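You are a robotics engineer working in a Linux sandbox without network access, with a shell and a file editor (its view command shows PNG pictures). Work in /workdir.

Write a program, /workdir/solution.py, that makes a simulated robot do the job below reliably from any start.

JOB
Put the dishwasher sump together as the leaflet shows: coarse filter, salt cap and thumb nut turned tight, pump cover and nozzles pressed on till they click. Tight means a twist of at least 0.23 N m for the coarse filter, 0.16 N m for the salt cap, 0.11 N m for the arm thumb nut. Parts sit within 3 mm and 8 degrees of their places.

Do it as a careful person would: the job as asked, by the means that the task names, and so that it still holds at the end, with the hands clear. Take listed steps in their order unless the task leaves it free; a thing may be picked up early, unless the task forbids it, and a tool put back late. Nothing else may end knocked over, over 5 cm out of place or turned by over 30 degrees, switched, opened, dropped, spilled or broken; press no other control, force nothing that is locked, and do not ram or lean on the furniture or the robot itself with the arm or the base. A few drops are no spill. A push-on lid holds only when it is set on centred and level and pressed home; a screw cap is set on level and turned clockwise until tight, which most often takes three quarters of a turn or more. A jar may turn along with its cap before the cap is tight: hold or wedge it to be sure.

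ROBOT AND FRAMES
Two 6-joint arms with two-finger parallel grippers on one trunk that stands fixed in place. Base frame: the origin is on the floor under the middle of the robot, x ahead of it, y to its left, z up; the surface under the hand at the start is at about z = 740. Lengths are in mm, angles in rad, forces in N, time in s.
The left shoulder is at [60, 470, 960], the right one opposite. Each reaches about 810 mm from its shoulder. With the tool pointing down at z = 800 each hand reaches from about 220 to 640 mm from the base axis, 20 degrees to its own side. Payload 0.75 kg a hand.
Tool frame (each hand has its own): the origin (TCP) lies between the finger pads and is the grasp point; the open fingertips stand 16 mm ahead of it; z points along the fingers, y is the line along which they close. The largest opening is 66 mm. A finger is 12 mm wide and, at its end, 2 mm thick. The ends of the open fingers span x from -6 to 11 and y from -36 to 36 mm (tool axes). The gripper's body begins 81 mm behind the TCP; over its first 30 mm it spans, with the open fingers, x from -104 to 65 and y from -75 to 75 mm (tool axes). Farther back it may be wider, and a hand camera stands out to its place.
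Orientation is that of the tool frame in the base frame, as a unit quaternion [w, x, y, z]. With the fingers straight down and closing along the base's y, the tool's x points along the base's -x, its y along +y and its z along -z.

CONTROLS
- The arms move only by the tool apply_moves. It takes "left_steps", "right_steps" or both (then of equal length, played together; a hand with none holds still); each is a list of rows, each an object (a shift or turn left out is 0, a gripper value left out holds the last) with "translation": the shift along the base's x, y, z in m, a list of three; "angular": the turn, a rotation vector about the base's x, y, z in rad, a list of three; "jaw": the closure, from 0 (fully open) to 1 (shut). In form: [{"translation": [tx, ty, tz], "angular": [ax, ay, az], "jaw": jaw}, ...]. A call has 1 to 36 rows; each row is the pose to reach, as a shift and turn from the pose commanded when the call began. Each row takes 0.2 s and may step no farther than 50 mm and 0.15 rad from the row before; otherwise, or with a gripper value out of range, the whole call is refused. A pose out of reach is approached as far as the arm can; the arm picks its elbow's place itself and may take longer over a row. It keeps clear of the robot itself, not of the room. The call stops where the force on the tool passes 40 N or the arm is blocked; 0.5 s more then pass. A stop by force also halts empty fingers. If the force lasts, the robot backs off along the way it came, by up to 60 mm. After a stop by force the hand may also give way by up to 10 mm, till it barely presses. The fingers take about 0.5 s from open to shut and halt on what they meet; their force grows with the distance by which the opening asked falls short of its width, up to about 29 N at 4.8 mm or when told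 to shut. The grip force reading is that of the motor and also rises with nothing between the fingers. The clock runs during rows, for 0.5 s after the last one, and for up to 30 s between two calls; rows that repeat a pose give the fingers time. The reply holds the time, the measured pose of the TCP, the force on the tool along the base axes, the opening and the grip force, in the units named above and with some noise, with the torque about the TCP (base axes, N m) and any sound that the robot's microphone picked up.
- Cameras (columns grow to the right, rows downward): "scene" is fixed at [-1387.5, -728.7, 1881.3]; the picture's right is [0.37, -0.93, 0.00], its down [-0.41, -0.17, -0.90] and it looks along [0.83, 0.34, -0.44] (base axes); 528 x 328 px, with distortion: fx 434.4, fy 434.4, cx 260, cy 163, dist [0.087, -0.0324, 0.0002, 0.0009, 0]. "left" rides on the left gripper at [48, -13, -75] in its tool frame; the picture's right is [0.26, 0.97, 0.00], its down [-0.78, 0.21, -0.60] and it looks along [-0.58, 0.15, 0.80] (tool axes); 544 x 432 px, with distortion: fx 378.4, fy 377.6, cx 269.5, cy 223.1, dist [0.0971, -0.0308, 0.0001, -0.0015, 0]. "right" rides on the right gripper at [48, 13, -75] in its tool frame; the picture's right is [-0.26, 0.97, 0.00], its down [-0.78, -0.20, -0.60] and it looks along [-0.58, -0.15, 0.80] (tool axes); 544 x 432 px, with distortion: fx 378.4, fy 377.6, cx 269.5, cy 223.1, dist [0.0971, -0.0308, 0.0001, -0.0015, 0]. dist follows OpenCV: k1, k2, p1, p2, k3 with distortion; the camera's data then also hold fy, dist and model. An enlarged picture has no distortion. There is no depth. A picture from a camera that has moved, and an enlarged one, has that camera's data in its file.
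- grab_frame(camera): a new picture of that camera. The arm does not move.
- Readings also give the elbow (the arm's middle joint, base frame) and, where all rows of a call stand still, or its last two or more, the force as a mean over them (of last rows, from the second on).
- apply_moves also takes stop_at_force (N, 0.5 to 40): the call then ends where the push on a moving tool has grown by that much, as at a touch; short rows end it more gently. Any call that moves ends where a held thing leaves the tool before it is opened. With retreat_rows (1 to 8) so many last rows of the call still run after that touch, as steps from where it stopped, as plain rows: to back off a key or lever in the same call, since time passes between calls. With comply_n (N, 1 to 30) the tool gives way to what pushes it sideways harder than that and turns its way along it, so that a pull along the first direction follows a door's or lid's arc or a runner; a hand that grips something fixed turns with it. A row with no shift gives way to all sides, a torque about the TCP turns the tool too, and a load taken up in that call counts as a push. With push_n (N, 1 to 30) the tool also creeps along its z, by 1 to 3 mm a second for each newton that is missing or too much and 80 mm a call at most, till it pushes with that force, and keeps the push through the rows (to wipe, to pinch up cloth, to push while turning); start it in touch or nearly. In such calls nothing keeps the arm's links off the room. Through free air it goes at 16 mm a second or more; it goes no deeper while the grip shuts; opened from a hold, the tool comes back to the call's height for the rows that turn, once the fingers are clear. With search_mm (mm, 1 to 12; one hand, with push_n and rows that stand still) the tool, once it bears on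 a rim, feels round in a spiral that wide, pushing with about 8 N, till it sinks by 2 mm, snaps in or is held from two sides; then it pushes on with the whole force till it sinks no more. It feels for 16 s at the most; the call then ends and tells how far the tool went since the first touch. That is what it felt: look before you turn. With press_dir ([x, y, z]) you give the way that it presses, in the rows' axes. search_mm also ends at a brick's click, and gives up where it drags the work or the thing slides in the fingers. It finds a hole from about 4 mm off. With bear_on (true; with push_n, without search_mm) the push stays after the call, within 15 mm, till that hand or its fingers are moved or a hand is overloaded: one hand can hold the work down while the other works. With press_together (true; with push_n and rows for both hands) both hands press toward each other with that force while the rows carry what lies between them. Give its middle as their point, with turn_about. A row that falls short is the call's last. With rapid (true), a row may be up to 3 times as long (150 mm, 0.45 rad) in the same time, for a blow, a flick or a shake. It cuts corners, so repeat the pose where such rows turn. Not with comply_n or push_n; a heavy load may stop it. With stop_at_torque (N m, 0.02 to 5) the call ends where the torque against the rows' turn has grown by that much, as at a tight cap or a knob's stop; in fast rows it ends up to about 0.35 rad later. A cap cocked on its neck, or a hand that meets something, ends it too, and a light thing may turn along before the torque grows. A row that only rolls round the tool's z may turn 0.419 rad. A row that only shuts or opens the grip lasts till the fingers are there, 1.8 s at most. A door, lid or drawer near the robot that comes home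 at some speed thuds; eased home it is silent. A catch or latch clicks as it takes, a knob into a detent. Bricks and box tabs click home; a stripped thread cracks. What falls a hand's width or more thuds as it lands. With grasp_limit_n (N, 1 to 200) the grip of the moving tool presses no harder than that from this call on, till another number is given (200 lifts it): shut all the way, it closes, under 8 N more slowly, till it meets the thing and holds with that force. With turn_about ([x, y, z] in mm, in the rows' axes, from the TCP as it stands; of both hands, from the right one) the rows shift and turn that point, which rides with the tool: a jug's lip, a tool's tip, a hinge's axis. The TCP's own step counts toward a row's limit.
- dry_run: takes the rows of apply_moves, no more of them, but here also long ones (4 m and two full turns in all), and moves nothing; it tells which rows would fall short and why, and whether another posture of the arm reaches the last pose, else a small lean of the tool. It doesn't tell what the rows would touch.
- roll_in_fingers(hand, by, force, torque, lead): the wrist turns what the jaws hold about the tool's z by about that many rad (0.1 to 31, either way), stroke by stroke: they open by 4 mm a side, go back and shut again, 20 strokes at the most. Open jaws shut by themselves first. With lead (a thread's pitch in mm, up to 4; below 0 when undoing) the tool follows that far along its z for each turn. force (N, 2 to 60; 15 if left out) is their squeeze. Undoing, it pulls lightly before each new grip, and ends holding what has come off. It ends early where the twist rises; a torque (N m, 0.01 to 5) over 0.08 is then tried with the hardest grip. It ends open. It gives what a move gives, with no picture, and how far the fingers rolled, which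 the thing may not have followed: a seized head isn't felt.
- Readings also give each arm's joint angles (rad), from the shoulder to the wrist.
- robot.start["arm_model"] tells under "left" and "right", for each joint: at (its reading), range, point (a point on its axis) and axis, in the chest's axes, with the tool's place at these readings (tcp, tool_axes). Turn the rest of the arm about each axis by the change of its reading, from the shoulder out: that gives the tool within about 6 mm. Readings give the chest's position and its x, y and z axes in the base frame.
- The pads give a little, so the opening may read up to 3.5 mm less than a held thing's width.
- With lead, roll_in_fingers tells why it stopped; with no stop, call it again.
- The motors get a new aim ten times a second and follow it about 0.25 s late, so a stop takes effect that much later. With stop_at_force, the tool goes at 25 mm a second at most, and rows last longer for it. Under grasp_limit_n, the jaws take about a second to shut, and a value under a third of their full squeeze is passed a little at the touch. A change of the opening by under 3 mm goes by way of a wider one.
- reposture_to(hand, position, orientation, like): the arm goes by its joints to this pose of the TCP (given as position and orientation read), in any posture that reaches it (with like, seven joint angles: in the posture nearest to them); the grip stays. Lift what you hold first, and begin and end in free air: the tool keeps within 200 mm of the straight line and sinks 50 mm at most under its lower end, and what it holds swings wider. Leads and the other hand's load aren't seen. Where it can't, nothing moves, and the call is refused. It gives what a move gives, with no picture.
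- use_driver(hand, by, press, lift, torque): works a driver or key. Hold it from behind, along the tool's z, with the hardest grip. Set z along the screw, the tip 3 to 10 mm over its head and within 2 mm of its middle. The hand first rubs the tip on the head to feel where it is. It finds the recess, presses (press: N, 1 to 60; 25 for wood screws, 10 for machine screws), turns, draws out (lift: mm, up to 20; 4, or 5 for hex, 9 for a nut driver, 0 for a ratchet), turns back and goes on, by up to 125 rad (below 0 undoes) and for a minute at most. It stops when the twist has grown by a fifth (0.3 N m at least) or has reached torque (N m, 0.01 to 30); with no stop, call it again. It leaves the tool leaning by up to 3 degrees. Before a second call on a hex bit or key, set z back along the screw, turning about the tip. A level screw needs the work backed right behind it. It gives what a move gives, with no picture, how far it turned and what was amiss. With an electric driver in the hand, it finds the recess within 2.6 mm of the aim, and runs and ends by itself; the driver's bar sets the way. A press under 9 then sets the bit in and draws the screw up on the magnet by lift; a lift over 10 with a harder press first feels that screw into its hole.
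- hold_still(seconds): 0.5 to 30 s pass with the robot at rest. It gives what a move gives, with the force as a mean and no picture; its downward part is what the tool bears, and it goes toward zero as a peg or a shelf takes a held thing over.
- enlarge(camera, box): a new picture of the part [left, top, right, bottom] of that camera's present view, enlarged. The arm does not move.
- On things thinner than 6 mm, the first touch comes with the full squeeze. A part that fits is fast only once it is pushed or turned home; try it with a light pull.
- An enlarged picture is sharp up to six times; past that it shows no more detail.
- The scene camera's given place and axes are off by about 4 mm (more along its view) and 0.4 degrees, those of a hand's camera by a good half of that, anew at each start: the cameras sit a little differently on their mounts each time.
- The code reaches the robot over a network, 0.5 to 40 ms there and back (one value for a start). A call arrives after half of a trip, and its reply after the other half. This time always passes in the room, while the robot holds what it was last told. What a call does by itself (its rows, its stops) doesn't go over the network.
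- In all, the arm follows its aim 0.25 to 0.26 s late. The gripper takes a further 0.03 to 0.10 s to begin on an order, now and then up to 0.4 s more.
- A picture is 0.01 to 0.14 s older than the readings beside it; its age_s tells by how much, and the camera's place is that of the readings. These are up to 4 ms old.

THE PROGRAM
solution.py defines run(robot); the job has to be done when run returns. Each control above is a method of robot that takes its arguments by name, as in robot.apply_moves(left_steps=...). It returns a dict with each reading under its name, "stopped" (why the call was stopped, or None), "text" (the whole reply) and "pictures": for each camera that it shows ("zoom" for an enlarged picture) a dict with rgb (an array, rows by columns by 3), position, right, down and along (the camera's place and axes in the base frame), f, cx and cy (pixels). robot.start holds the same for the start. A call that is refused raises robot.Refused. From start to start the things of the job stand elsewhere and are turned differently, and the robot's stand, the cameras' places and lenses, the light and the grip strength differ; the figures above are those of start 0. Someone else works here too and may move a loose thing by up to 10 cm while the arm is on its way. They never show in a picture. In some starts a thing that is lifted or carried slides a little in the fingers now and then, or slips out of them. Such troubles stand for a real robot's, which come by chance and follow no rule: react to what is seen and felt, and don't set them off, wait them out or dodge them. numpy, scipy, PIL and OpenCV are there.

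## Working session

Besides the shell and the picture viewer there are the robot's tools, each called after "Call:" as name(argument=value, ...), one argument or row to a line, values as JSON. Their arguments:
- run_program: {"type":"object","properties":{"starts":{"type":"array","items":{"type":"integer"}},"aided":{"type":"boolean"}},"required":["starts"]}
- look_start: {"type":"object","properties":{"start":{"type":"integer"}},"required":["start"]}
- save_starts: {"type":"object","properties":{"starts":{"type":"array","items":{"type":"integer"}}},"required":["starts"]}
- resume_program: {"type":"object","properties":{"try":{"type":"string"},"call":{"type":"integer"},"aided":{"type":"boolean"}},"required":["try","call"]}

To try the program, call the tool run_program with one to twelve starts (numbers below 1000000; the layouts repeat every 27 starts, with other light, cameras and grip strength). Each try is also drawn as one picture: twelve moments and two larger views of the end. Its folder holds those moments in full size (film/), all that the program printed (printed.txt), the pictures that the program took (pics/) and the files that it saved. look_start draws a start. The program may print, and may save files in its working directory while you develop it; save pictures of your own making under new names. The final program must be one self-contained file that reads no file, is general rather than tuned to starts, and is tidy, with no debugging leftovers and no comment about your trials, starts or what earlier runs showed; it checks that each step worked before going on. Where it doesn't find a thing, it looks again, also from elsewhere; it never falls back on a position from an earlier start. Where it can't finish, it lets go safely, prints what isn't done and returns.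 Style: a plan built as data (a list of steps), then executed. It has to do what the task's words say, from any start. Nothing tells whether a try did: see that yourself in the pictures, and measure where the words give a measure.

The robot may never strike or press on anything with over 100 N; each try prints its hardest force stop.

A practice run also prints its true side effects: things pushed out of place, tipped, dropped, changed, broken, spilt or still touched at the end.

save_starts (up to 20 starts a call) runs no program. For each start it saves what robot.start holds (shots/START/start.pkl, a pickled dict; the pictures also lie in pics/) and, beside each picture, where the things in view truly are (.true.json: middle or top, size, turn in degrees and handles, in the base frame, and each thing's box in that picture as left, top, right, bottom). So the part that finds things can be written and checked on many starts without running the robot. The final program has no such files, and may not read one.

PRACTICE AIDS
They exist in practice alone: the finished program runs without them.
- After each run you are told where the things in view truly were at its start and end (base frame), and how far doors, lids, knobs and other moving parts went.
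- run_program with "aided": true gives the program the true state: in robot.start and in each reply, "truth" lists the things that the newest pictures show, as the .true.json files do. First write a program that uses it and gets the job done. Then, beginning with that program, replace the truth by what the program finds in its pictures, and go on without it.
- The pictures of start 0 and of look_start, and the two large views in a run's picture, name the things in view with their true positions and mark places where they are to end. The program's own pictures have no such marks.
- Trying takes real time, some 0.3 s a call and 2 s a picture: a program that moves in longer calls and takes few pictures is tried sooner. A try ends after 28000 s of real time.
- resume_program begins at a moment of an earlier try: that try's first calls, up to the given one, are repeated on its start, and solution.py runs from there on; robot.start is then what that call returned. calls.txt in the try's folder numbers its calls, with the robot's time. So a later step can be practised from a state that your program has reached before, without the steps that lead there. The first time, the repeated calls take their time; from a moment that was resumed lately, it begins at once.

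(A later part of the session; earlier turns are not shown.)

```bash
cd /workdir && cat src/i_work.py src/j_route.py
```

```text
# ---------------------------------------------------------------- moving about the table

class Cell:
    """The robot at its table."""

    def __init__(self, robot):
        self.robot, self.world = robot, World()
        self.eyes = Eyes(self.world)
        self.hands = [Hand(robot, self.world, side) for side in ("left", "right")]
        self.fixed = np.full(Room.SIZE, TABLE - 1, np.float32)

    def solids(self, *without):
        without = (*without, *(hand.held for hand in self.hands))
        return [(thing.shape, thing.pose()) for thing in self.eyes.things if thing not in without]

    def room(self, *without):
        return Room(self.fixed, self.solids(*without))

    @staticmethod
    def cloud(hand):
        """The points of a hand and of what it holds."""
        points, shares = hand_points(hand.side, round(max(hand.width, hand.opening)))
        if hand.held:
            load = carry(hand.held.frame, hand.held.shape.skeleton)
            points, shares = np.vstack([points, load]), np.r_[shares, np.ones(len(load))]
        return points, np.maximum(shares, 0.7)

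    @staticmethod
    def raised(hand, joints, height):
        """The joints for the same tool at that height, drawn toward the shoulder where it doesn't reach."""
        tool = hand.arm.tool(joints + hand.errors)
        inward = unit((hand.arm.shoulder - tool[:3, 3]) * (1, 1, 0))
        for back in range(0, 200, 3):
            lifted = hand.solve(shifted(tool, max(0, height - tool[2, 3]) * UP + back * inward))
            if hand.arm.allows(lifted) or not back and height <= tool[2, 3]:
                return lifted
        return joints

    def rise(self, hand, height):
        start = hand.pose()[2, 3]
        steps = np.linspace(0, height, int(height / 9) + 2)[1:]
        self.check(hand, hand.follow([self.raised(hand, hand.joints, start + step) for step in steps]))

    @staticmethod
    def check(hand, stopped):
        if stopped:
            raise Trouble(f"the {hand.side} arm was stopped: {stopped}")

    def travel(self, hand, tool, rest=3):
        """Park the other hand, then go to a pose."""
        other = self.hands[hand is self.hands[0]]
        self.park(other)
        self.go(hand, tool, rest)

    def go(self, hand, tool, rest):
        """Go up as far as needed, over, and down to a pose."""
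        room, cloud, goal = self.room(), self.cloud(hand), hand.solve(tool)
        if not np.isfinite(goal).all():
            raise Trouble(f"the {hand.side} hand doesn't reach")
        heights = hand.pose()[2, 3], tool[2, 3]
        for level in np.arange(min(heights), max(*heights, 1000) + 20, 15):
            first, last = self.raised(hand, hand.joints, level), self.raised(hand, goal, level)
            over = np.linspace(first, last, int(max(abs(last - first) / (0.03, 0.04, 0.05, 0.1, 0.1, 0.15))) + 2)
            if all(room.hand_clearance(hand, joints, cloud) >= 15 for joints in over):
                break
        up = [self.raised(hand, hand.joints, height) for height in np.arange(level, heights[0] + 1, -28)[::-1]]
        down = [self.raised(hand, goal, height) for height in np.arange(level, heights[1] + 1, -28)]
        stopped = hand.follow([*up, *down, goal], rest)
        trace("travel", hand=hand, level=level, tool=tool)
        self.check(hand, stopped)

    def park(self, hand):
        tool = pose((330, math.copysign(420, hand.arm.shoulder[1]), 1080), DOWN)
        if math.dist(hand.pose()[:3, 3], tool[:3, 3]) > 50:
            self.go(hand, tool, rest=0)

    def vantage(self, hand, target, distance, azimuth, tilt=0.0):
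        """A clear pose, as near as can be to the given one, from which the camera sees a point above the fingers."""
        room, cloud = self.room(), self.cloud(hand)
        radial = math.atan2(*(target - hand.arm.shoulder)[1::-1])
        options = itertools.product((0, 30, 60, 100, 150, 220), (0, 0.3, 0.6, 1), np.arange(-0.3, 1.0, 0.1))
        for farther, swing, lean in sorted(options, key=lambda o: o[0] / 150 + o[1] + abs(o[2] - tilt)):
            axes = turn(UP * (azimuth + swing * wrap(radial - azimuth))) @ turn((0, -lean, 0)) @ DOWN
            eye = pose(axes=axes) @ hand.camera.frame
            tool = pose(target - carry(eye, (distance + farther) * unit(np.array([0, -0.28, 1]))), axes)
            if hand.reaches(tool) and room.hand_clearance(hand, hand.solve(tool), cloud) >= 15:
                return tool
        raise Trouble(f"the {hand.side} hand has no place to look from")

    def overlook(self, hand, eye, target):
        """A clear pose with the camera at this place, or nearer to the shoulder, and the target above the fingers."""
        room, cloud = self.room(), self.cloud(hand)
        sight = turn((math.atan(0.2), 0, 0))
        for back in range(0, 300, 15):
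            place = eye + back * unit((hand.arm.shoulder - eye) * (1, 1, 0))
            along = unit(target - place)
            right = unit(np.cross(along, (0, 1, 0)))
            options = []
            for roll in np.radians(np.arange(0, 360, 15)):
                axes = np.c_[right, np.cross(along, right), along] @ turn(UP * roll) @ sight.T
                tool = pose(place, axes) @ inverse(hand.camera.frame)
                joints = hand.solve(tool)
                if hand.arm.allows(joints) and abs(joints[3]) < 1.3 and room.hand_clearance(hand, joints, cloud) >= 15:
                    options.append((abs(joints[5]) + 2 * abs(joints[3]), tool))
            if options:
                return min(options, key=lambda option: option[0])[1]
        raise Trouble(f"the {hand.side} hand has no place to look from")

    def view(self, hand, thing, azimuth, tilt=0.0):
        """Go where a thing is seen from near by."""
        distance = np.clip(3 * thing.shape.radius, 135, 230)
        self.travel(hand, self.vantage(hand, carry(thing.pose(), thing.shape.middle), distance, azimuth, tilt))

    def inspect(self, hand, thing, slack, azimuth, tilt=0.0):
        self.view(hand, thing, azimuth, tilt)
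        return self.eyes.sight(hand, self.eyes.zoom(hand, thing), thing, slack)

# ---------------------------------------------------------------- choosing hand and grip

TILTS = np.radians(np.arange(0, 58, 3))
ALL_ROUND = tuple(np.radians(np.arange(-180, 180, 10)))


@dataclass(frozen=True)
class Grip:
    """Where the fingers take a part."""

    size: tuple                 # of what they hold: its diameter, or its length and thickness
    tips: float                 # height of the fingertips over the part's foot
    highest: float = 0.0        # the same, where the part is only fetched
    at: tuple = (0, 0)
    ways: tuple = ALL_ROUND     # the directions in the part toward which the tool may lean
    period: float = 1e-9        # the turn after which the part fits again

    def tool(self, way, tilt):
        """The tool's pose in the part when it leans that way by that much."""
        tip = 3.4 + 3 * min(tilt / 0.45, 1)
        axes = turn(UP * way) @ turn((0, -tilt, 0)) @ DOWN
        return pose((*self.at, self.tips + (8.4 - tip) * math.sin(tilt)), axes) @ pose((-tip, 0, -15.65))

    def width(self, way):
        return self.size[0] if len(self.size) == 1 else abs(heading(way)[1::-1]) @ self.size

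    def opening(self, way):
        return min(FULL_OPENING, round(self.width(way)) + 12)


@dataclass(frozen=True)
class Leg:
    """One carry: who takes the part and how, and where it is set down (on its seat if there is no spot)."""

    merit: float
    hand: Hand
    tilt: float
    way: float
    yaw: float                  # of the part in its seat or spot
    spot: np.ndarray = None


def free_spots(room, shape, hands, period):
    """Free places for a part on the table, the roomiest and nearest to the hands first."""
    free = cv2.distanceTransform((room.grown[0] < TABLE).astype(np.uint8), cv2.DIST_L2, 5) * Room.CELL
    yaws = np.arange(0, period if shape.radius > 60 else 0.1, math.pi / 6)
    found, chosen = [], []
    for x, y, yaw in itertools.product(range(295, 520, 15), range(-240, 241, 15), yaws):
        spot = pose((x, y, TABLE), yaw=yaw)
        points = carry(spot, shape.relief[::7])
        gap = free[Room.cells(points)].min()
        if gap > 12 and points[:, 0].min() > 270:
            stretch = max(math.dist((x, y), hand.arm.shoulder[:2]) for hand in hands)
            found.append((min(gap, 45) - 0.2 * max(0, stretch - 570), spot))
    for _, spot in sorted(found, key=lambda item: -item[0]):
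        if len(chosen) < 4 + 3 * len(yaws) and all(
                np.linalg.norm(twist_of(inverse(other) @ spot) / (45, 45, 1, 1, 1, 0.4)) > 1 for other in chosen):
            chosen.append(spot)
    return chosen


class Router:
    """Finds the best way to carry a part to its seat: at one go, or by a spot on the table where it changes hands.
    Merits are 0 at best."""

    CHANGE, HOPELESS = 7.0, -70.0

    def __init__(self, hands, room, grip):
        self.hands, self.room, self.grip = hands, room, grip

    def margin(self, hand, joints, way):
        return self.room.hand_clearance(hand, joints, hand_points(hand.side, self.grip.opening(way)), lift=2.0)

    def rate(self, hand, frame, way, tilt, hover):
        """How well a hand can come down from that much higher to its grip on a part at this pose."""
        tool = frame @ self.grip.tool(way, tilt)
        joints = hand.solve(tool)
        above = hand.solve(shifted(tool, hover * UP)) if hand.arm.allows(joints) else joints
        if not hand.arm.allows(above):
            return -math.inf
        margin, elbow = self.margin(hand, joints, way), min(joints[2], above[2])
        return (min(margin - 14, 0) - 3 * max(0, 5 - margin) - 0.8 * abs(joints[5]) - 2 * abs(joints[3])
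                - 16 * max(0, 0.85 - elbow))

    def ratings(self, frame, hover=25, tilt_cost=2):
        """For each hand, the rating of each tilt and way with the part at this pose."""
        return {hand: np.array([[self.rate(hand, frame, way, tilt, hover) - tilt_cost * tilt * (1 + tilt)
                                 for way in self.grip.ways] for tilt in TILTS]) for hand in self.hands}

    def seat_ratings(self, seat, entry):
        return self.ratings(seat, entry + 22, 10)

    @staticmethod
    def best(ratings):
        return max(table.max() for table in ratings.values())

    def leg(self, here, there, spot=None):
        ways, legs = np.array(self.grip.ways), []
        yaws = ways - ways[:, None]
        fits = abs(wrap(yaws, self.grip.period)) < 1e-6
        for hand in self.hands:
            merits = np.where(fits, here[hand][:, :, None] + there[hand][:, None], -np.inf)
            tilt, first, second = np.unravel_index(merits.argmax(), merits.shape)
            legs.append(Leg(merits.max(), hand, TILTS[tilt], ways[first], yaws[first, second], spot))
        return max(legs, key=lambda leg: leg.merit)

    def first_leg(self, thing, there, direct=True):
        """The first leg of the best route to a seat with these ratings; its merit is that of the whole route."""
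        here = self.ratings(thing.pose())
        best = self.leg(here, there)
        if not direct:
            best = replace(best, merit=-math.inf)
        hopeful = self.best(here) + self.best(there) - self.CHANGE > best.merit
        for spot in free_spots(self.room, thing.shape, self.hands, self.grip.period) if hopeful else ():
            between = self.ratings(spot)
            first = self.leg(here, between, spot)
            merit = first.merit + self.leg(between, there).merit - self.CHANGE
            if merit > best.merit:
                best = replace(first, merit=merit)
        return best

    def stroke_length(self, hand, axis, tool):
        """How far (rad) a hand at this pose can turn clockwise round an upright axis."""
        for angle in np.arange(0.05, 5, 0.1):
            joints = hand.solve(axis @ pose(yaw=-angle) @ inverse(axis) @ tool)
            if not hand.arm.allows(joints) or joints[2] < 0.62 or self.margin(hand, joints, 0) < 4:
                break
        return max(0.0, angle - 0.1)

    def best_stroke(self, frame):
        """The hand, tilt and way from which a part at this pose can be turned farthest."""
        legs = []
        for hand, ratings in self.ratings(frame, 22, 0).items():
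            for tilt, row in zip(TILTS, ratings):
                good = row > -17
                for k in np.flatnonzero(good & ~np.roll(good, -1)):
                    length = self.stroke_length(hand, frame, frame @ self.grip.tool(self.grip.ways[k], tilt))
                    legs.append(Leg(math.log(min(length, 3) + 1e-3) - 1.5 * tilt, hand, tilt, self.grip.ways[k], -length))
        return max(legs, key=lambda leg: leg.merit, default=None)
```

```bash
cd /workdir && cat src/k_skills.py src/w_plan.py
```

```text
# ---------------------------------------------------------------- taking, setting, pressing, turning

FINGERTIPS = np.array([3.0, 0, 15])


class Skills:
    """What a hand can do with a part."""

    def __init__(self, cell):
        self.cell, self.eyes = cell, cell.eyes

    def close_on(self, thing, grip, leg, look=True):
        """Come down over a thing and shut the fingers on it."""
        hand = leg.hand
        hand.opening = grip.opening(leg.way)
        hover = min(45, max(14, thing.shape.skeleton[:, 2].max() - grip.tips + 7))
        self.cell.travel(hand, shifted(thing.pose() @ grip.tool(leg.way, leg.tilt), hover * UP), rest=1)
        if look and not self.eyes.sight(hand, self.eyes.zoom(hand, thing), thing, NUDGED, 0.3):
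            raise Lost(thing)
        tool = thing.pose() @ grip.tool(leg.way, leg.tilt)
        hand.lower(tool, FINGERTIPS, 1.0, 5)
        miss = carry(tool, FINGERTIPS) - carry(hand.pose(), FINGERTIPS)
        if np.linalg.norm(miss[:2]) > 3.5 or miss[2] < -3.5:
            raise Trouble(f"the fingers did not get down round the {thing.name}")
        hand.grip(0.0, 4)
        trace("shut", hand=hand, thing=thing, width=hand.width, expected=grip.width(leg.way), miss=miss)
        if abs(hand.width - grip.width(leg.way) + 0.8) > 3:
            raise Lost(thing)

    def take(self, thing, grip, leg):
        hand = leg.hand
        hand.opening = grip.opening(leg.way)
        if not self.cell.inspect(hand, thing, NUDGED, yaw_of(thing.pose()) + leg.way, leg.tilt):
            raise Lost(thing)
        self.close_on(thing, grip, leg)
        contact = pose((*grip.at, grip.tips + 2), yaw=leg.way)
        frame = inverse(hand.pose()) @ thing.pose()
        frame[1, 3] -= (frame @ contact)[1, 3]
        thing.put(hand, frame, [1.0, 0.15, 0.7, 0.012, 0.03, 0.02], contact)
        hand.hold(thing)
        self.cell.rise(hand, 25)
        self.check_hold(hand)
        trace("held", thing=thing, change=deg(twist_of(inverse(frame @ contact) @ thing.frame @ contact)))

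    def check_hold(self, hand):
        """Feel and see that the part is still between the fingers, and how it sits there."""
        if hand.width < hand.clasp - 4:
            raise Lost(hand.held)
        self.eyes.sight(hand, self.eyes.zoom(hand, hand.held, 1.25), hand.held, SLID, 0.35)

    def let_go(self, hand, parent):
        thing = hand.held
        hand.relax()
        thing.hand_to(parent)
        thing.loosen([0.7, 0.7, 1.5, 0.02, 0.02, 0.02])
        hand.held = None
        hand.grip(min(FULL_OPENING, hand.clasp + 10))
        self.cell.rise(hand, 25)

    def set_down(self, hand, spot):
        """Stand the held part on the table, without pressing: a light part would spring away."""
        thing = hand.held
        self.cell.travel(hand, shifted(spot @ inverse(thing.frame), 16 * UP), rest=1)
        self.check_hold(hand)
        goal = shifted(spot @ inverse(thing.frame), 6 * UP)
        hand.lower(goal, thing.frame[:3, 3], 3.0, 2)
        hand.enter(goal, thing.frame[:3, 3], TABLE, TABLE + 1.8)
        self.let_go(hand, self.eyes.table)
        x, y, _ = thing.frame[:3, 3]
        thing.put(self.eyes.table, pose((x, y, 0), yaw=yaw_of(thing.frame)), [2, 2, 0.05, 0.001, 0.001, 0.04])

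    def put_away(self, hand):
        """Stand the held part on the roomiest spot that the hand reaches as it holds it."""
        room, cloud, options = self.cell.room(), self.cell.cloud(hand), []
        for spot, yaw in itertools.product(free_spots(room, hand.held.shape, [hand], math.pi), ALL_ROUND):
            tool = spot @ pose(yaw=yaw) @ inverse(hand.held.frame)
            if hand.reaches(tool) and hand.reaches(shifted(tool, 30 * UP)):
                joints = hand.solve(tool)
                options.append((room.hand_clearance(hand, joints, cloud, 4) - abs(joints[5]), spot @ pose(yaw=yaw)))
        if not options:
            raise Trouble(f"there is no room to put the {hand.held.name} down")
        self.set_down(hand, max(options, key=lambda option: option[0])[1])

    def insert(self, hand, step, base, yaw):
        """Bring the held part over its seat and let it down, or press it on. Tell how far over the seat it ends."""
        thing, seat, entry = hand.held, pose(step.seat, yaw=yaw), step.entry

        def tool(height, aside=(0, 0, 0)):
            return shifted(base.pose() @ seat, height * UP + aside) @ inverse(thing.frame)

        for attempt, stray in enumerate([0, 0] + [1.3] * 5 + [2.5] * 7):
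            for _ in range(2):
                self.cell.travel(hand, tool(entry + 19))
                self.eyes.sight_mount(hand, hand.look(), base)
                self.check_hold(hand)
                if np.linalg.norm(turn_of(inverse(hand.pose()) @ tool(0))) < 0.03:
                    break
            goal = tool(entry + 5, stray * heading(2.4 * attempt))
            floor, foot = (base.pose() @ seat)[2, 3], thing.frame[:3, 3]
            hand.lower(goal, foot, 0.8, 4)
            entered = hand.enter(goal, foot, floor + entry, floor + max(entry - 3.5, 1.5))
            if entered and entry:
                hand.sink(foot, floor - 1.0, 7)
            trace("entered", thing=thing, entered=entered, entry=entry, clicked=hand.clicked,
                  off=deg(twist_of(inverse(base.pose() @ seat) @ thing.pose())))
            over = thing.pose()[2, 3] - floor
            if not entered and step.click: hand.look(); trace("truth", thing=thing)
            if entered and (self.press(hand) if step.click else over < step.leeway or attempt > 2):
                return over
            self.cell.rise(hand, 12)
        raise Trouble(f"the {thing.name} does not go on")

    @staticmethod
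    def press(hand):
        """Push the held part down, harder and harder, till it clicks."""
        for _ in range(7):
            if hand.clicked or hand.steer([hand.joints], 3.0):
                break
            trace("press", clicked=hand.clicked, force=hand.force, z=hand.held.pose()[2, 3])
        return hand.clicked

    @staticmethod
    def stroke(hand, axis, length, twist, felt):
        """Turn the held part clockwise about an upright axis, adding to the twists felt. Tell whether it got tight."""
        start, ways = inverse(axis) @ hand.pose(), SINKING
        for angle in np.linspace(0, length, max(4, int(length / 0.2)) + 1)[1:]:
            joints = hand.solve(axis @ pose((0, 0, -0.4 * angle), yaw=-angle) @ start)
            if not np.isfinite(joints).all():
                break
            aims, ways = hand.lead([joints], 2.0, 0.006, ways)
            if hand.play(aims[1:]):
                break
            along = hand.pose()[:3, 2]
            felt.append(hand.torque @ along / along[2])
            trace("turn", angle=math.degrees(angle), felt=felt[-1])
            rise = np.subtract(felt[-3:], np.median([0] * 5 + felt[:-3]))
            if angle > 0.35 and len(rise) == 3 and rise.mean() > twist + 0.09 and rise.min() > 0.7 * twist:
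                return True
        return False

    def tighten(self, thing, base, middle, grip, twist):
        """Turn a part, stroke by stroke, till it is felt to be tight in two strokes running. Tell the last hand."""
        router = Router(self.cell.hands, self.cell.room(thing), grip)
        felt, tight = {hand: [] for hand in self.cell.hands}, 0
        for _ in range(32):
            hand = thing.parent
            if hand is base:
                leg = router.best_stroke(thing.pose())
                if leg is None:
                    break
                hand, length = leg.hand, -leg.yaw
                self.close_on(thing, grip, leg, look=False)
                hand.hold(thing)
            else:
                length = router.stroke_length(hand, pose(thing.pose()[:3, 3]), hand.pose())
            axis = pose((*carry(base.pose(), (*middle, 0))[:2], thing.pose()[2, 3]))
            trace("stroke", hand=hand, thing=thing, height=axis[2, 3] - TABLE)
            tight = tight + 1 if self.stroke(hand, axis, max(length, 0.3), twist, felt[hand]) else 0
            self.let_go(hand, base)
            thing.put(base, pose((*middle, thing.frame[2, 3]), yaw=yaw_of(thing.frame)), [0.2, 0.2, 1.5, 0.003, 0.003, 0.1])
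            whole = hand.look()
            self.eyes.sight(hand, whole, base, NUDGED)
            self.eyes.sight(hand, whole, thing)
            trace("truth", thing=thing)
            if tight == 2:
                return hand
        raise Trouble(f"the {thing.name} does not get tight")

    def swing(self, thing, grip, leg, angle):
        """Turn a thing on its seat by an angle."""
        hand, base, seat = leg.hand, thing.parent, thing.frame
        self.close_on(thing, grip, leg, look=False)
        axis = pose(thing.pose()[:3, 3])
        hand.hold(thing)
        start = inverse(axis) @ hand.pose()
        path = [hand.solve(axis @ pose(yaw=yaw) @ start) for yaw in np.linspace(0, angle, int(abs(angle) / 0.06) + 3)[1:]]
        hand.follow(list(itertools.takewhile(lambda joints: np.isfinite(joints).all(), path)) or [hand.joints])
        self.let_go(hand, base)
        thing.put(base, pose(seat[:3, 3], yaw=yaw_of(thing.frame)), SPUN)

    def drag(self, thing, grip, leg, shift):
        """Slide a thing over the table."""
        hand = leg.hand
        self.close_on(thing, grip, leg, look=False)
        hand.hold(thing)
        goal = shifted(hand.pose(), shift)
        stopped = hand.glide(goal, 4)
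        for _ in range(4):
            miss = (goal[:3, 3] - hand.pose()[:3, 3]) * (1, 1, 0)
            trace("drag", miss=miss, F=hand.force, lag=np.degrees(hand.aim - hand.joints))
            if stopped or miss @ unit(shift) < 3:
                break
            stopped = hand.steer(hand.line(shifted(hand.pose(), 0.8 * miss), 4))
        self.let_go(hand, self.eyes.table)
        x, y, _ = thing.frame[:3, 3]
        thing.put(self.eyes.table, pose((x, y, 0), yaw=yaw_of(thing.frame)), [4, 4, 0.05, 0.001, 0.001, 0.1], pose((*grip.at, 0)))
        if not self.cell.inspect(hand, thing, NUDGED, yaw_of(thing.pose()) + leg.way, leg.tilt):
            raise Lost(thing)

# ---------------------------------------------------------------- the plan

@dataclass(frozen=True)
class Step:
    part: str
    grip: Grip
    base: str           # what it goes on
    seat: tuple         # where its foot comes to rest in the base
    entry: float        # how far over the seat its foot is when it first meets the base
    leeway: float = 2   # how far over the seat it may come to a halt
    click: bool = False
    twist: float = 0.0  # N m, for a part that is turned tight


TAB_WAYS = (0, math.pi, *(side * math.pi / 2 + swing for side in (-1, 1) for swing in (-0.35, -0.2, 0, 0.2, 0.35)))
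HUB_WAYS = tuple(side + swing for side in (-math.pi, 0) for swing in (-0.45, -0.22, 0, 0.22, 0.45))
HUB = Grip((36,), 3, 6, (0, 0), HUB_WAYS, math.pi)
SUMP_GRIPS = (Grip((43,), DECK + 2.5, at=PUMP_WELL), Grip((52,), DECK + 2.5, at=FILTER_NECK), Grip((47.6,), DECK + 3, at=SALT_NECK))

PLAN = [
    Step("seal", Grip((61,), -1), "sump", (*FILTER_NECK, DECK), 10.5, leeway=3.5),
    Step("impeller", Grip((12.6,), 14, 19), "sump", (*PUMP_WELL, DECK), 15.4),
    Step("flat screen", Grip((32, 8), 6, 10, (10, 42), TAB_WAYS, 2 * math.pi), "sump", (-68, 0, 50.2), 6.6),
    Step("pump cover", Grip((50.8,), 12, 21), "sump", (*PUMP_WELL, DECK), 10, click=True),
    Step("fine filter", Grip((45.6,), 50), "sump", (*FILTER_NECK, 10), 46.5),
    Step("salt cap", Grip((56.4,), 5, 10), "sump", (*SALT_NECK, 56.3), 5.4, twist=0.16),
    Step("bearing ring", Grip((27.6,), 2, 3), "sump", (*SPINDLE, 84), 32.3),
    Step("coarse filter", Grip((51.2,), 44), "sump", (*FILTER_NECK, 26.2), 41.8, twist=0.23),
    Step("spray arm", HUB, "sump", (*SPINDLE, 93), 23.3),
    Step("thumb nut", Grip((29.6,), 6, 8), "sump", (*SPINDLE, 116.4), 0, twist=0.11),
    Step("blue nozzle", Grip((16,), 3, 6), "spray arm", (INNER_PEG, 0, BLADE), 7, click=True),
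    Step("blue nozzle", Grip((16,), 3, 6), "spray arm", (-INNER_PEG, 0, BLADE), 7, click=True),
    Step("orange nozzle", Grip((16,), 4, 10), "spray arm", (OUTER_PEG, 0, BLADE), 7, click=True),
    Step("orange nozzle", Grip((16,), 4, 10), "spray arm", (-OUTER_PEG, 0, BLADE), 7, click=True),
]


class Job:
    """Carries the plan out."""

    def __init__(self, robot):
        self.cell = Cell(robot)
        self.eyes, self.skills = self.cell.eyes, Skills(self.cell)
        self.finder = Finder(self.cell, sorted(["sump"] + [step.part for step in PLAN], key=list(LOOKS).index))
        self.fitted, self.threaded, self.lost, self.trouble = {}, {}, {}, None

    def loose(self, name):
        return [thing for thing in self.eyes.named(name) if thing not in self.fitted.values()]

    def seats(self, sump):
        """The pose of each step's part when all are on a sump at this pose."""
        bases, seats = {"sump": sump}, {}
        for step in PLAN:
            seats[step] = bases[step.part] = bases[step.base] @ pose(step.seat)
        return seats

    def prospect(self, sump, frame):
        """How well all seats, and all parts near it, could be reached with the sump at this pose."""
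        hands, others, merits = self.cell.hands, self.cell.solids(sump), []
        room = Room(self.cell.fixed, [*others, (sump.shape, frame)])
        for step, seat in self.seats(frame).items():
            router = Router(hands, room, step.grip)
            merits.append(router.best(router.seat_ratings(seat, step.entry)))
        for name, grip in {step.part: step.grip for step in PLAN}.items():
            for thing in self.loose(name):
                if self.behind(thing, sump):
                    room = Room(self.cell.fixed, [*self.cell.solids(sump, thing), (sump.shape, frame)])
                    router = Router(hands, room, replace(grip, tips=max(grip.tips, grip.highest)))
                    merits.append(router.best(router.ratings(thing.pose())))
        return np.clip(np.add(merits, 16), -100, 0).sum()

    @staticmethod
    def behind(thing, sump):
        x, y, _ = thing.pose()[:3, 3] - sump.pose()[:3, 3]
        return x > 0 and abs(y) < 200

    def draw_near(self):
        """Pull the sump a little nearer where it, or a part behind it, is hard to reach."""
        sump, = self.eyes.named("sump")
        start, room = sump.pose(), self.cell.room(sump)
        rim = sump.shape.skeleton[abs(sump.shape.skeleton[:, 2] - DECK) < 0.1] * (1, 1, 0) + 3 * UP
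        best, now = None, self.prospect(sump, start)
        for angle in np.radians([180, 150, 210, 120, 240, 90, 270]) if now < -12 else ():
            free = list(itertools.takewhile(lambda shift: room.clearance(carry(shifted(start, shift), rim)) > 4,
                                            np.outer(np.arange(7, 38, 5), heading(angle))))
            gain = self.prospect(sump, shifted(start, free[-1])) - now if len(free) > 2 else 0
            if gain > (best[0] if best else 8):
                best = gain, free[-1]
        trace("prospect", now=now, best=best)
        if best is None:
            return
        options = []
        for grip in SUMP_GRIPS:
            router = Router(self.cell.hands, self.cell.room(), grip)
            leg = router.leg(router.ratings(start), router.ratings(shifted(start, best[1])))
            lever = abs(np.cross(start[:3, :2] @ grip.at, unit(best[1]))[2])
            options.append((leg.merit - 0.15 * lever, grip, leg))
        _, grip, leg = max(options, key=lambda option: option[0])
        self.skills.drag(sump, grip, leg, best[1])

    def fetch(self):
        """Bring to the front the parts that would be hard to take once the sump is built up."""
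        sump, = self.eyes.named("sump")
        built = []
        for step, seat in self.seats(sump.pose()).items():
            for thing in self.loose(step.part):
                later = Router(self.cell.hands, Room(self.cell.fixed, self.cell.solids(thing) + built), step.grip)
                if self.behind(thing, sump) and later.best(later.ratings(thing.pose())) < -16:
                    grip = replace(step.grip, tips=max(step.grip.tips, step.grip.highest))
                    router = Router(self.cell.hands, self.cell.room(thing), grip)
                    leg = router.first_leg(thing, later.seat_ratings(seat, step.entry), direct=False)
                    trace("fetch", thing=thing, leg=leg)
                    if leg.merit > Router.HOPELESS:
                        self.attempt(self.move, thing, grip, leg, tries=1)
            built.append((SHAPES[step.part], seat))

    def move(self, thing, grip, leg):
        self.skills.take(thing, grip, leg)
        self.skills.set_down(leg.hand, leg.spot @ pose(yaw=leg.yaw))

    def bring(self, step, base):
        """Take the step's part, by way of the table if need be. Tell the part and how it is to be turned on its seat."""
        for _ in range(3):
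            if not self.loose(step.part):
                self.finder.seek(next(thing for thing in self.finder.all
                                      if thing.name == step.part and thing not in self.eyes.things))
            options = []
            for thing in self.loose(step.part):
                router = Router(self.cell.hands, self.cell.room(thing), step.grip)
                options.append((router.first_leg(thing, router.seat_ratings(base.pose() @ pose(step.seat), step.entry)), thing))
            leg, thing = max(options, key=lambda option: option[0].merit)
            trace("route", thing=thing, leg=leg)
            if leg.merit < 2 * Router.HOPELESS:
                break
            if leg.spot is None:
                self.skills.take(thing, step.grip, leg)
                return thing, leg.yaw
            self.move(thing, step.grip, leg)
        raise Trouble(f"no hand can bring the {step.part} to its place")

    def fit(self, step):
        """Set the step's part on its seat, make it fast and see that it sits right."""
        base, = self.eyes.named(step.base)
        thing, felt = self.threaded.get(step), True
        if step.base == "spray arm":
            self.square(math.radians(15))
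        if thing not in self.eyes.things:
            thing, yaw = self.bring(step, base)
            hand = thing.parent
            felt = self.skills.insert(hand, step, base, yaw) < 2 or step.click or step.twist > 0
        if step.twist:
            self.threaded[step] = thing
            hand = self.skills.tighten(thing, base, step.seat[:2], step.grip, step.twist)
        else:
            self.skills.let_go(hand, base)
        self.confirm(hand, thing, base, step, felt)
        self.fitted[step] = thing

    def confirm(self, hand, thing, base, step, felt):
        """See that a part sits on its seat. Where it was felt to get there, only a clear sight speaks against that."""
        self.cell.view(hand, thing, yaw_of(hand.pose()) + math.pi, math.acos(min(1.0, -hand.pose()[2, 2])))
        self.eyes.sight_mount(hand, hand.look(), base)
        picture = self.eyes.zoom(hand, thing)
        free = self.eyes.measure(hand, picture, thing, SLID)
        found = inverse(base.pose()) @ hand.camera.pose() @ free.frame
        seat = pose((*step.seat[:2], thing.frame[2, 3] if step.twist else step.seat[2]), yaw=yaw_of(found))
        thing.put(base, seat, EXACT)
        home = self.eyes.measure(hand, picture, thing, SLID / 4)
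        off = twist_of(inverse(seat) @ found)
        trace("seated", thing=thing, free=free.share, off=deg(off), home=home.share, felt=bool(felt))
        trace("truth", thing=thing)
        if max(free.share, home.share) < 0.35:
            raise Lost(thing)
        if (np.linalg.norm(off.reshape(2, 3), axis=1) > (2.8, 0.1)).any() and (not felt or free.share > max(0.8, home.share + 0.2)):
            thing.put(base, found, SLID)
            raise Trouble(f"the {step.part} does not sit right")

    def square(self, tolerance):
        """See how the spray arm has spun, and turn it by its hub till it is in line with the sump."""
        arm, = self.eyes.named("spray arm")
        for _ in range(5):
            hand = min(self.cell.hands, key=lambda hand: math.dist(hand.pose()[:3, 3], arm.pose()[:3, 3]))
            self.cell.view(hand, arm, math.atan2(*(arm.pose()[:3, 3] - hand.arm.shoulder)[1::-1]))
            picture = hand.look()
            if not (self.eyes.sight(hand, picture, arm.parent, NUDGED) and self.eyes.sight_spun(hand, picture, arm)):
                raise Lost(arm.parent)
            angle = -wrap(yaw_of(arm.frame), math.pi)
            trace("square", angle=math.degrees(angle)); trace("truth", thing=arm)
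            if abs(angle) < tolerance:
                return
            router = Router(self.cell.hands, self.cell.room(arm, *self.eyes.named("thumb nut")), replace(HUB, period=2 * math.pi))
            here = router.ratings(arm.pose())
            legs = {part: router.leg(here, router.ratings(arm.pose() @ pose(yaw=part))) for part in (angle, angle / 2)}
            part = max(legs, key=lambda part: legs[part].merit + 20 * part / angle)
            trace("swing", thing=arm, leg=legs[part])
            self.skills.swing(arm, HUB, legs[part], part)
        raise Trouble("the spray arm does not stay in line with the sump")

    def attempt(self, action, *arguments, tries=4):
        """Try an action, each time with empty hands and with what got lost found again. Tell whether it worked."""
        for _ in range(tries):
            try:
                self.free_hands()
                for thing in list(self.lost):
                    self.eyes.forget(thing)
                    self.finder.seek(thing, self.lost[thing])
                    del self.lost[thing]
                action(*arguments)
                return True
            except Trouble as trouble:
                trace("TROUBLE", what=str(trouble))
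                self.trouble = trouble
                if isinstance(trouble, Lost) and trouble.thing not in self.fitted.values():
                    self.lost[trouble.thing] = trouble.thing.pose()[:3, 3]
        return False

    def free_hands(self):
        for hand in self.cell.hands:
            if hand.held and hand.width > hand.clasp - 4:
                self.cell.rise(hand, 30)
                self.skills.put_away(hand)
            elif hand.held:
                self.skills.let_go(hand, self.eyes.table)
            elif not hand.opening:
                hand.grip(min(FULL_OPENING, hand.width + 14))
                self.cell.rise(hand, 30)

    def withdraw(self):
        for hand in self.cell.hands:
            self.cell.park(hand)

    def assemble(self):
        """Tell what could not be done."""
        if not self.attempt(self.finder.survey, tries=2):
            return [step.part for step in PLAN]
        self.attempt(self.draw_near, tries=1)
        self.fetch()
        return self.build(0)

    def build(self, first):
        for k, step in list(enumerate(PLAN))[first:]:
            trace("step", job=self, k=k)
            if not self.attempt(self.fit, step):
                return [step.part for step in PLAN[k:]]
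        return [] if self.attempt(self.square, math.radians(4)) else ["spray arm in line"]


def run(robot):
    job = Job(robot)
    undone = job.assemble()
    print(f"Not done: {', '.join(undone)} ({job.trouble})." if undone else "The sump is put together.")
    job.lost.clear()
    job.attempt(job.withdraw)
```

```bash
cd /workdir && cat src/l_find.py
```

```text
# ---------------------------------------------------------------- finding things in pictures from above

@dataclass(frozen=True)
class Look:
    """How a thing shows from above."""

    colour: tuple
    period: float = 0.1         # the turn after which it looks the same
    heights: tuple = (0,)       # at which its foot may stand
    lowest: float = 0.0         # edges below this height are too faint to count

    def crests(self, shape):
        points, ways = shape.crests
        return points[points[:, 2] >= self.lowest], ways[points[:, 2] >= self.lowest]


LOOKS = {
    "sump": Look(GREY, 2 * math.pi),
    "spray arm": Look((198, 196, 193), math.pi),
    "flat screen": Look((148, 143, 133), 2 * math.pi),
    "seal": Look((67, 59, 50), heights=(9, 0)),
    "coarse filter": Look((65, 146, 146), math.pi),
    "salt cap": Look((98, 166, 99)),
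    "fine filter": Look((247, 238, 228)),
    "pump cover": Look((255, 248, 233)),
    "bearing ring": Look((223, 90, 83)),
    "blue nozzle": Look((86, 116, 176)),
    "orange nozzle": Look((236, 138, 63)),
    "thumb nut": Look((108, 107, 106)),
    "impeller": Look((245, 228, 187), lowest=20),
}

# Where the left camera stands, and the point of the table that it looks at. The right one mirrors it.
OUTLOOKS = [((330, 170, 1130), (500, 20)), ((290, 40, 1100), (340, 30)), ((370, 110, 1110), (280, 130)),
            ((320, 220, 1200), (385, 310)), ((260, 300, 1110), (340, 250)), ((390, 330, 1120), (270, 300)),
            ((320, 420, 1200), (385, 310)), ((320, 520, 1200), (385, 310)), ((330, 500, 1110), (330, 340)),
            ((440, 490, 1110), (480, 300)), ((560, 400, 1110), (620, 280)), ((420, 240, 1140), (520, 380)),
            ((560, 130, 1110), (640, 40)), ((480, 300, 1060), (560, 20))]


class View:
    """A picture of a hand, kept with the joints at which it was taken."""

    def __init__(self, hand, picture):
        self.hand, self.picture, self.joints, self.width = hand, picture, hand.joints, hand.width
        self.matrix = np.r_[np.c_[np.diag(picture.focal), picture.centre], [UP]]
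        self.straight = cv2.undistort(picture.rgb, self.matrix, picture.lens)
        clear = np.isinf(self.depths(Eyes.fingers(hand))) & self.straight.any(2)
        self.clear = cv2.erode(clear.astype(np.float32), np.ones((11, 11)), borderValue=0)

    def depths(self, things, step=4):
        """The depth of these things (shape, pose in the camera) at each pixel of the undistorted picture."""
        width, height = self.picture.size
        pixels = np.mgrid[:height:step, :width:step][::-1].reshape(2, -1).T + (step - 1) / 2
        depth = cast_all(things, np.c_[(pixels - self.picture.centre) / self.picture.focal, np.ones(len(pixels))])[0]
        return cv2.resize(depth.reshape(-(-height // step), -1), (int(width), int(height)), interpolation=cv2.INTER_NEAREST)

    def blank(self, solids):
        """Leave these solids out of the view."""
        seen = inverse(self.camera())
        covered = np.isfinite(self.depths([(shape, seen @ frame) for shape, frame in solids]))
        self.clear = self.clear * (1 - cv2.dilate(covered.astype(np.float32), np.ones((9, 9))))

    def camera(self):
        return self.hand.arm.tool(self.joints + self.hand.errors) @ self.hand.camera.frame

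    @contextmanager
    def recalled(self):
        """The hand, as it stood for this picture."""
        hand, now = self.hand, (self.hand.joints, self.hand.width)
        hand.joints, hand.width = self.joints, self.width
        yield hand
        hand.joints, hand.width = now

    def homography(self, height):
        """From the (column, row) of the map of the table, at a height over it, to the picture."""
        cells = np.array([[0, Room.CELL, Room.CORNER[0]], [Room.CELL, 0, Room.CORNER[1]], [0, 0, TABLE + height], [0, 0, 1]])
        return self.matrix @ inverse(self.camera())[:3] @ cells

    def plan(self, image, height):
        """An image as large as the picture, laid onto the level plane at a height over the table."""
        return cv2.warpPerspective(image, self.homography(height), Room.SIZE[::-1], flags=cv2.INTER_LINEAR | cv2.WARP_INVERSE_MAP)


def colour_gap(seen, expected):
    """How far a colour is from the expected one, in spreads; brightness counts less than hue."""
    seen, expected = np.log(np.add(seen, 16)), np.log(np.add(expected, 16))
    hue = expected - expected.mean()
    return math.hypot((seen - expected).mean() / 0.3, np.linalg.norm(seen - seen.mean() - hue) / (0.09 + 0.25 * np.linalg.norm(hue)))


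def correlate(field, points, ways):
    """For each cell, how well the edges of a field suit these points round it, whose edges face these ways."""
    cells = np.round(points[:, :2] / Room.CELL).astype(int)
    reach, angles = int(abs(cells).max()), 2 * np.arctan2(ways[:, 1], ways[:, 0])
    kernel = np.zeros((2 * reach + 1, 2 * reach + 1, 2), np.float32)
    np.add.at(kernel, tuple(cells.T + reach), np.c_[np.cos(angles), np.sin(angles)])
    return cv2.matchTemplate(cv2.copyMakeBorder(field, *[reach] * 4, cv2.BORDER_CONSTANT), kernel, cv2.TM_CCORR)


class Chart:
    """The edges and colours that some views agree on, at each height over the table."""

    def __init__(self, views, blur=0.8, gains=None, doubt=0.5):
        self.views, self.blur, self.gains, self.doubt = views, blur, gains, doubt
        self.level = cache(self.layer)

    def layer(self, height):
        """For each cell: how clearly an edge runs through it (cosine and sine of twice its normal), and the colour."""
        edges, colours = np.zeros((*Room.SIZE, 2), np.float32), np.zeros((*Room.SIZE, 3), np.float32)
        count = np.full((*Room.SIZE, 1), 0.01, np.float32)
        for view in self.views:
            flat, seen = view.plan(view.straight, height), view.plan(view.clear, height)
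            dx, dy = (cv2.Sobel(flat, -1, *way, scale=1 / 8) for way in ((0, 1), (1, 0)))
            xx, yy, xy = (cv2.GaussianBlur(np.einsum("ijk,ijk->ij", *pair) * seen, (0, 0), self.blur)
                          for pair in ((dx, dx), (dy, dy), (dx, dy)))
            edges += np.dstack([xx - yy, 2 * xy]) * (seen / (xx + yy + 60 / self.blur))[..., None]
            colours += flat * seen[..., None] * (self.gains[view.hand] if self.gains else 1)
            count += seen[..., None]
        return edges / (count + self.doubt), colours / count

    def matches(self, name):
        """The poses at which a thing may stand, the likeliest first."""
        look, shape, found = LOOKS[name], SHAPES[name], []
        points, ways = look.crests(shape)
        yaws = np.arange(0, look.period, 0.05 if shape.radius > 100 else 0.1)
        for height in look.heights:
            levels = np.round((points[:, 2] + height) / 3).astype(int) * 3
            bands = [(self.level(level), levels == level) for level in np.unique(levels)]
            best, turns = np.zeros((2, *Room.SIZE), np.float32)
            for yaw in yaws:
                score = sum(correlate(edges, carry(pose(yaw=yaw), points[here]), carry(pose(yaw=yaw), ways[here]))
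                            for (edges, _), here in bands) / len(points)
                turns[score > best], best = yaw, np.maximum(best, score)
            for cell in np.argwhere((best == cv2.dilate(best, np.ones((7, 7)))) & (best > 0.08)):
                frame = pose((*(Room.CORNER + Room.CELL * cell), TABLE + height), yaw=turns[tuple(cell)])
                inner = np.array(Room.cells(carry(frame, points + 1.8 * ways)))
                seen = np.median(np.vstack([colours[tuple(inner[:, here])] for (_, colours), here in bands]), 0)
                gap = colour_gap(seen, look.colour) if self.gains else 0
                found.append((best[tuple(cell)] * math.exp(-gap * gap / 5), frame))
        found = [match for match in found if 225 < match[1][0, 3] < 830 and abs(match[1][1, 3]) < 490]
        return sorted(found, key=lambda match: -match[0])

    def rims(self):
        """The middle, radius and height of each level circle that is seen."""
        heights, radii = np.arange(0, 135, 3), np.arange(8, 33, 2)
        circle = np.array([heading(angle) for angle in np.radians(np.arange(0, 360, 3))])
        best, sizes = np.zeros((2, len(heights), *Room.SIZE), np.float32)
        for k, height in enumerate(heights):
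            edges = self.layer(height)[0]
            scores = np.array([correlate(edges, radius * circle, circle) for radius in radii]) / len(circle)
            best[k], sizes[k] = scores.max(0), radii[scores.argmax(0)]
        peaks = np.argwhere((best == maximum_filter(best, (7, 9, 9))) & (best > 0.52))
        return [(Room.CORNER + Room.CELL * np.array([i, j]), sizes[k, i, j], heights[k]) for k, i, j in peaks]


class Finder:
    """Looks over the table, and finds the sump, the parts and what else stands there."""

    def __init__(self, cell, names):
        self.cell, self.eyes, self.gains, self.obstacles = cell, cell.eyes, {}, []
        self.all = [Thing(cell.world, name, self.eyes.table, np.eye(4), np.zeros(6)) for name in names]
        self.rest = Thing(cell.world, "seal rest", self.eyes.table, np.eye(4), np.zeros(6))
        self.sump, = (thing for thing in self.all if thing.name == "sump")

    def survey(self):
        """Look over the whole table. Until its other things are known, the hands keep high over all of it."""
        self.cell.fixed[:] = TABLE + 125
        for hand in self.cell.hands:
            self.eyes.sight_fingers(hand, hand.whole)
        views = self.overview()
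        self.calibrate(views)
        self.balance(views)
        chart = Chart(views, gains=self.gains)
        for thing in self.all:
            if thing not in self.eyes.things:
                self.find(thing, chart)
        for view in views:
            view.blank(self.cell.solids())
        self.obstacles = Chart(views, doubt=1.2).rims()
        trace("obstacles", found=self.obstacles)
        self.map_obstacles()

    def overview(self, near=None, count=None):
        """Pictures from all outlooks, or from so many that look nearest to a place."""
        stands = [(hand, np.multiply(eye, (1, side, 1)), np.multiply((*target, TABLE), (1, side, 1)))
                  for hand, side in zip(self.cell.hands, (1, -1)) for eye, target in OUTLOOKS]
        order, views = range(len(stands)), []
        if count:
            order = sorted(sorted(order, key=lambda k: math.dist(stands[k][2][:2], near[:2]))[:count])
        for hand, eye, target in (stands[k] for k in order):
            self.cell.travel(hand, self.cell.overlook(hand, eye, target), 2)
            views.append(View(hand, hand.look()))
            trace("view", view=views[-1])
        return views

    def map_obstacles(self):
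        """Put a post over each rim that is no part of the job."""
        places = np.moveaxis(np.indices(Room.SIZE), 0, -1) * Room.CELL + Room.CORNER
        self.cell.fixed[:] = TABLE - 1
        for middle, radius, height in self.obstacles:
            inside = np.linalg.norm(places - middle, axis=2) < max(radius + 5, 24)
            self.cell.fixed[inside] = np.maximum(self.cell.fixed[inside], TABLE + max(height + 6, 40))

    def stand(self, thing, frame, spread):
        """Count a thing as standing on the table at this pose."""
        thing.put(self.eyes.table, inverse(self.eyes.table.frame) @ frame, [spread, spread, 0.05, 0.001, 0.001, spread / 75])
        self.eyes.forget(thing)
        self.eyes.things.append(thing)

    def find(self, thing, chart, tries=5):
        """Look from near by at the likeliest places of a thing, till it is seen there. Tell whether it was."""
        others = [other for other in self.eyes.things if other.parent is self.eyes.table and other is not self.rest]
        taken = Room(np.zeros(Room.SIZE, np.float32), [(other.shape, other.pose()) for other in others]).grown[0] > 0
        free = ((score, frame) for score, frame in chart.matches(thing.name)
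                if taken[Room.cells(carry(frame, 0.6 * thing.shape.crests[0]))].mean() < 0.3)
        for score, frame in itertools.islice(free, tries):
            self.stand(thing, frame, 3)
            hand = min(self.cell.hands, key=lambda hand: math.dist(hand.arm.shoulder, frame[:3, 3]))
            self.cell.view(hand, thing, math.atan2(*(frame[:3, 3] - hand.arm.shoulder)[1::-1]))
            picture = self.eyes.zoom(hand, thing)
            fit = self.eyes.measure(hand, picture, thing)
            points, ways = LOOKS[thing.name].crests(thing.shape)
            colour = np.median(picture.sample(picture.project(carry(fit.frame, points + 1.8 * ways))), 0) * self.gains[hand]
            gap = colour_gap(colour, LOOKS[thing.name].colour)
            trace("candidate", thing=thing, at=frame[:3, 3], score=float(score), share=fit.share, colour=colour, gap=gap)
            if gap < 3 and self.eyes.sight(hand, picture, thing, enough=0.45):
                if frame[2, 3] > TABLE + 5:
                    self.stand(self.rest, shifted(thing.pose(), (TABLE - frame[2, 3]) * UP), 1)
                    self.eyes.sight_spun(hand, picture, self.rest)
                return True
            self.eyes.forget(thing)
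        return False

    def seek(self, thing, near=None):
        """Look anew for a missing thing: first round the place where it was, then everywhere."""
        for count in (None,) if near is None else (7, None):
            if self.find(thing, Chart(self.overview(near, count), gains=self.gains), 3 if count else 6):
                self.obstacles = [rim for rim in self.obstacles if math.dist(rim[0], thing.pose()[:2, 3]) > 12]
                return self.map_obstacles()
        raise Trouble(f"the {thing.name} is not to be found")

    def anchor(self, view):
        """Search one view for the sump, and take it in. Tell whether it was there."""
        shape, seen = self.sump.shape, inverse(view.camera())
        for _, frame in Chart([view], 2).matches("sump")[:2]:
            doubt = covariance([3, 3, 9, 0.05, 0.05, 0.05], pose(shape.middle))
            with view.recalled() as hand:
                fit = fit_shape(view.picture, shape, seen @ frame, doubt, self.eyes.fingers(hand))
                trace("anchor", share=fit.share, count=fit.count)
                if fit.share > 0.62 and fit.count > 150:
                    if self.sump not in self.eyes.things:
                        self.stand(self.sump, frame, 40)
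                    self.eyes.accept(hand, view.picture, self.sump, fit, np.zeros(6))
                    return True
        return False

    def calibrate(self, views):
        """The sump, seen from many sides, tells how far each arm's joints are off."""
        views = list(views)
        for hand in self.cell.hands:
            first = next((view for view in views if view.hand is hand and self.anchor(view)), None)
            if first is None:
                raise Trouble(f"the {hand.side} hand doesn't see the sump")
            views.remove(first)
        for least in (300, 200, 120, 60):
            for view in list(views):
                with view.recalled() as hand:
                    fit = self.eyes.measure(hand, view.picture, self.sump)
                    if fit.count > least and fit.share > 0.62:
                        self.eyes.accept(hand, view.picture, self.sump, fit, np.zeros(6))
                        views.remove(view)
        trace("calibrated", left=len(views))

    def balance(self, views):
        """The grey of the sump tells how each camera renders colours."""
        top = self.sump.shape.relief
        deck = Room.cells(carry(self.sump.pose(), top[abs(top[:, 2] - DECK) < 0.1]))
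        for hand in self.cell.hands:
            colours = Chart([view for view in views if view.hand is hand]).layer(DECK)[1][deck]
            self.gains[hand] = np.float32(GREY / np.median(colours[colours.min(1) > 0], 0))
```

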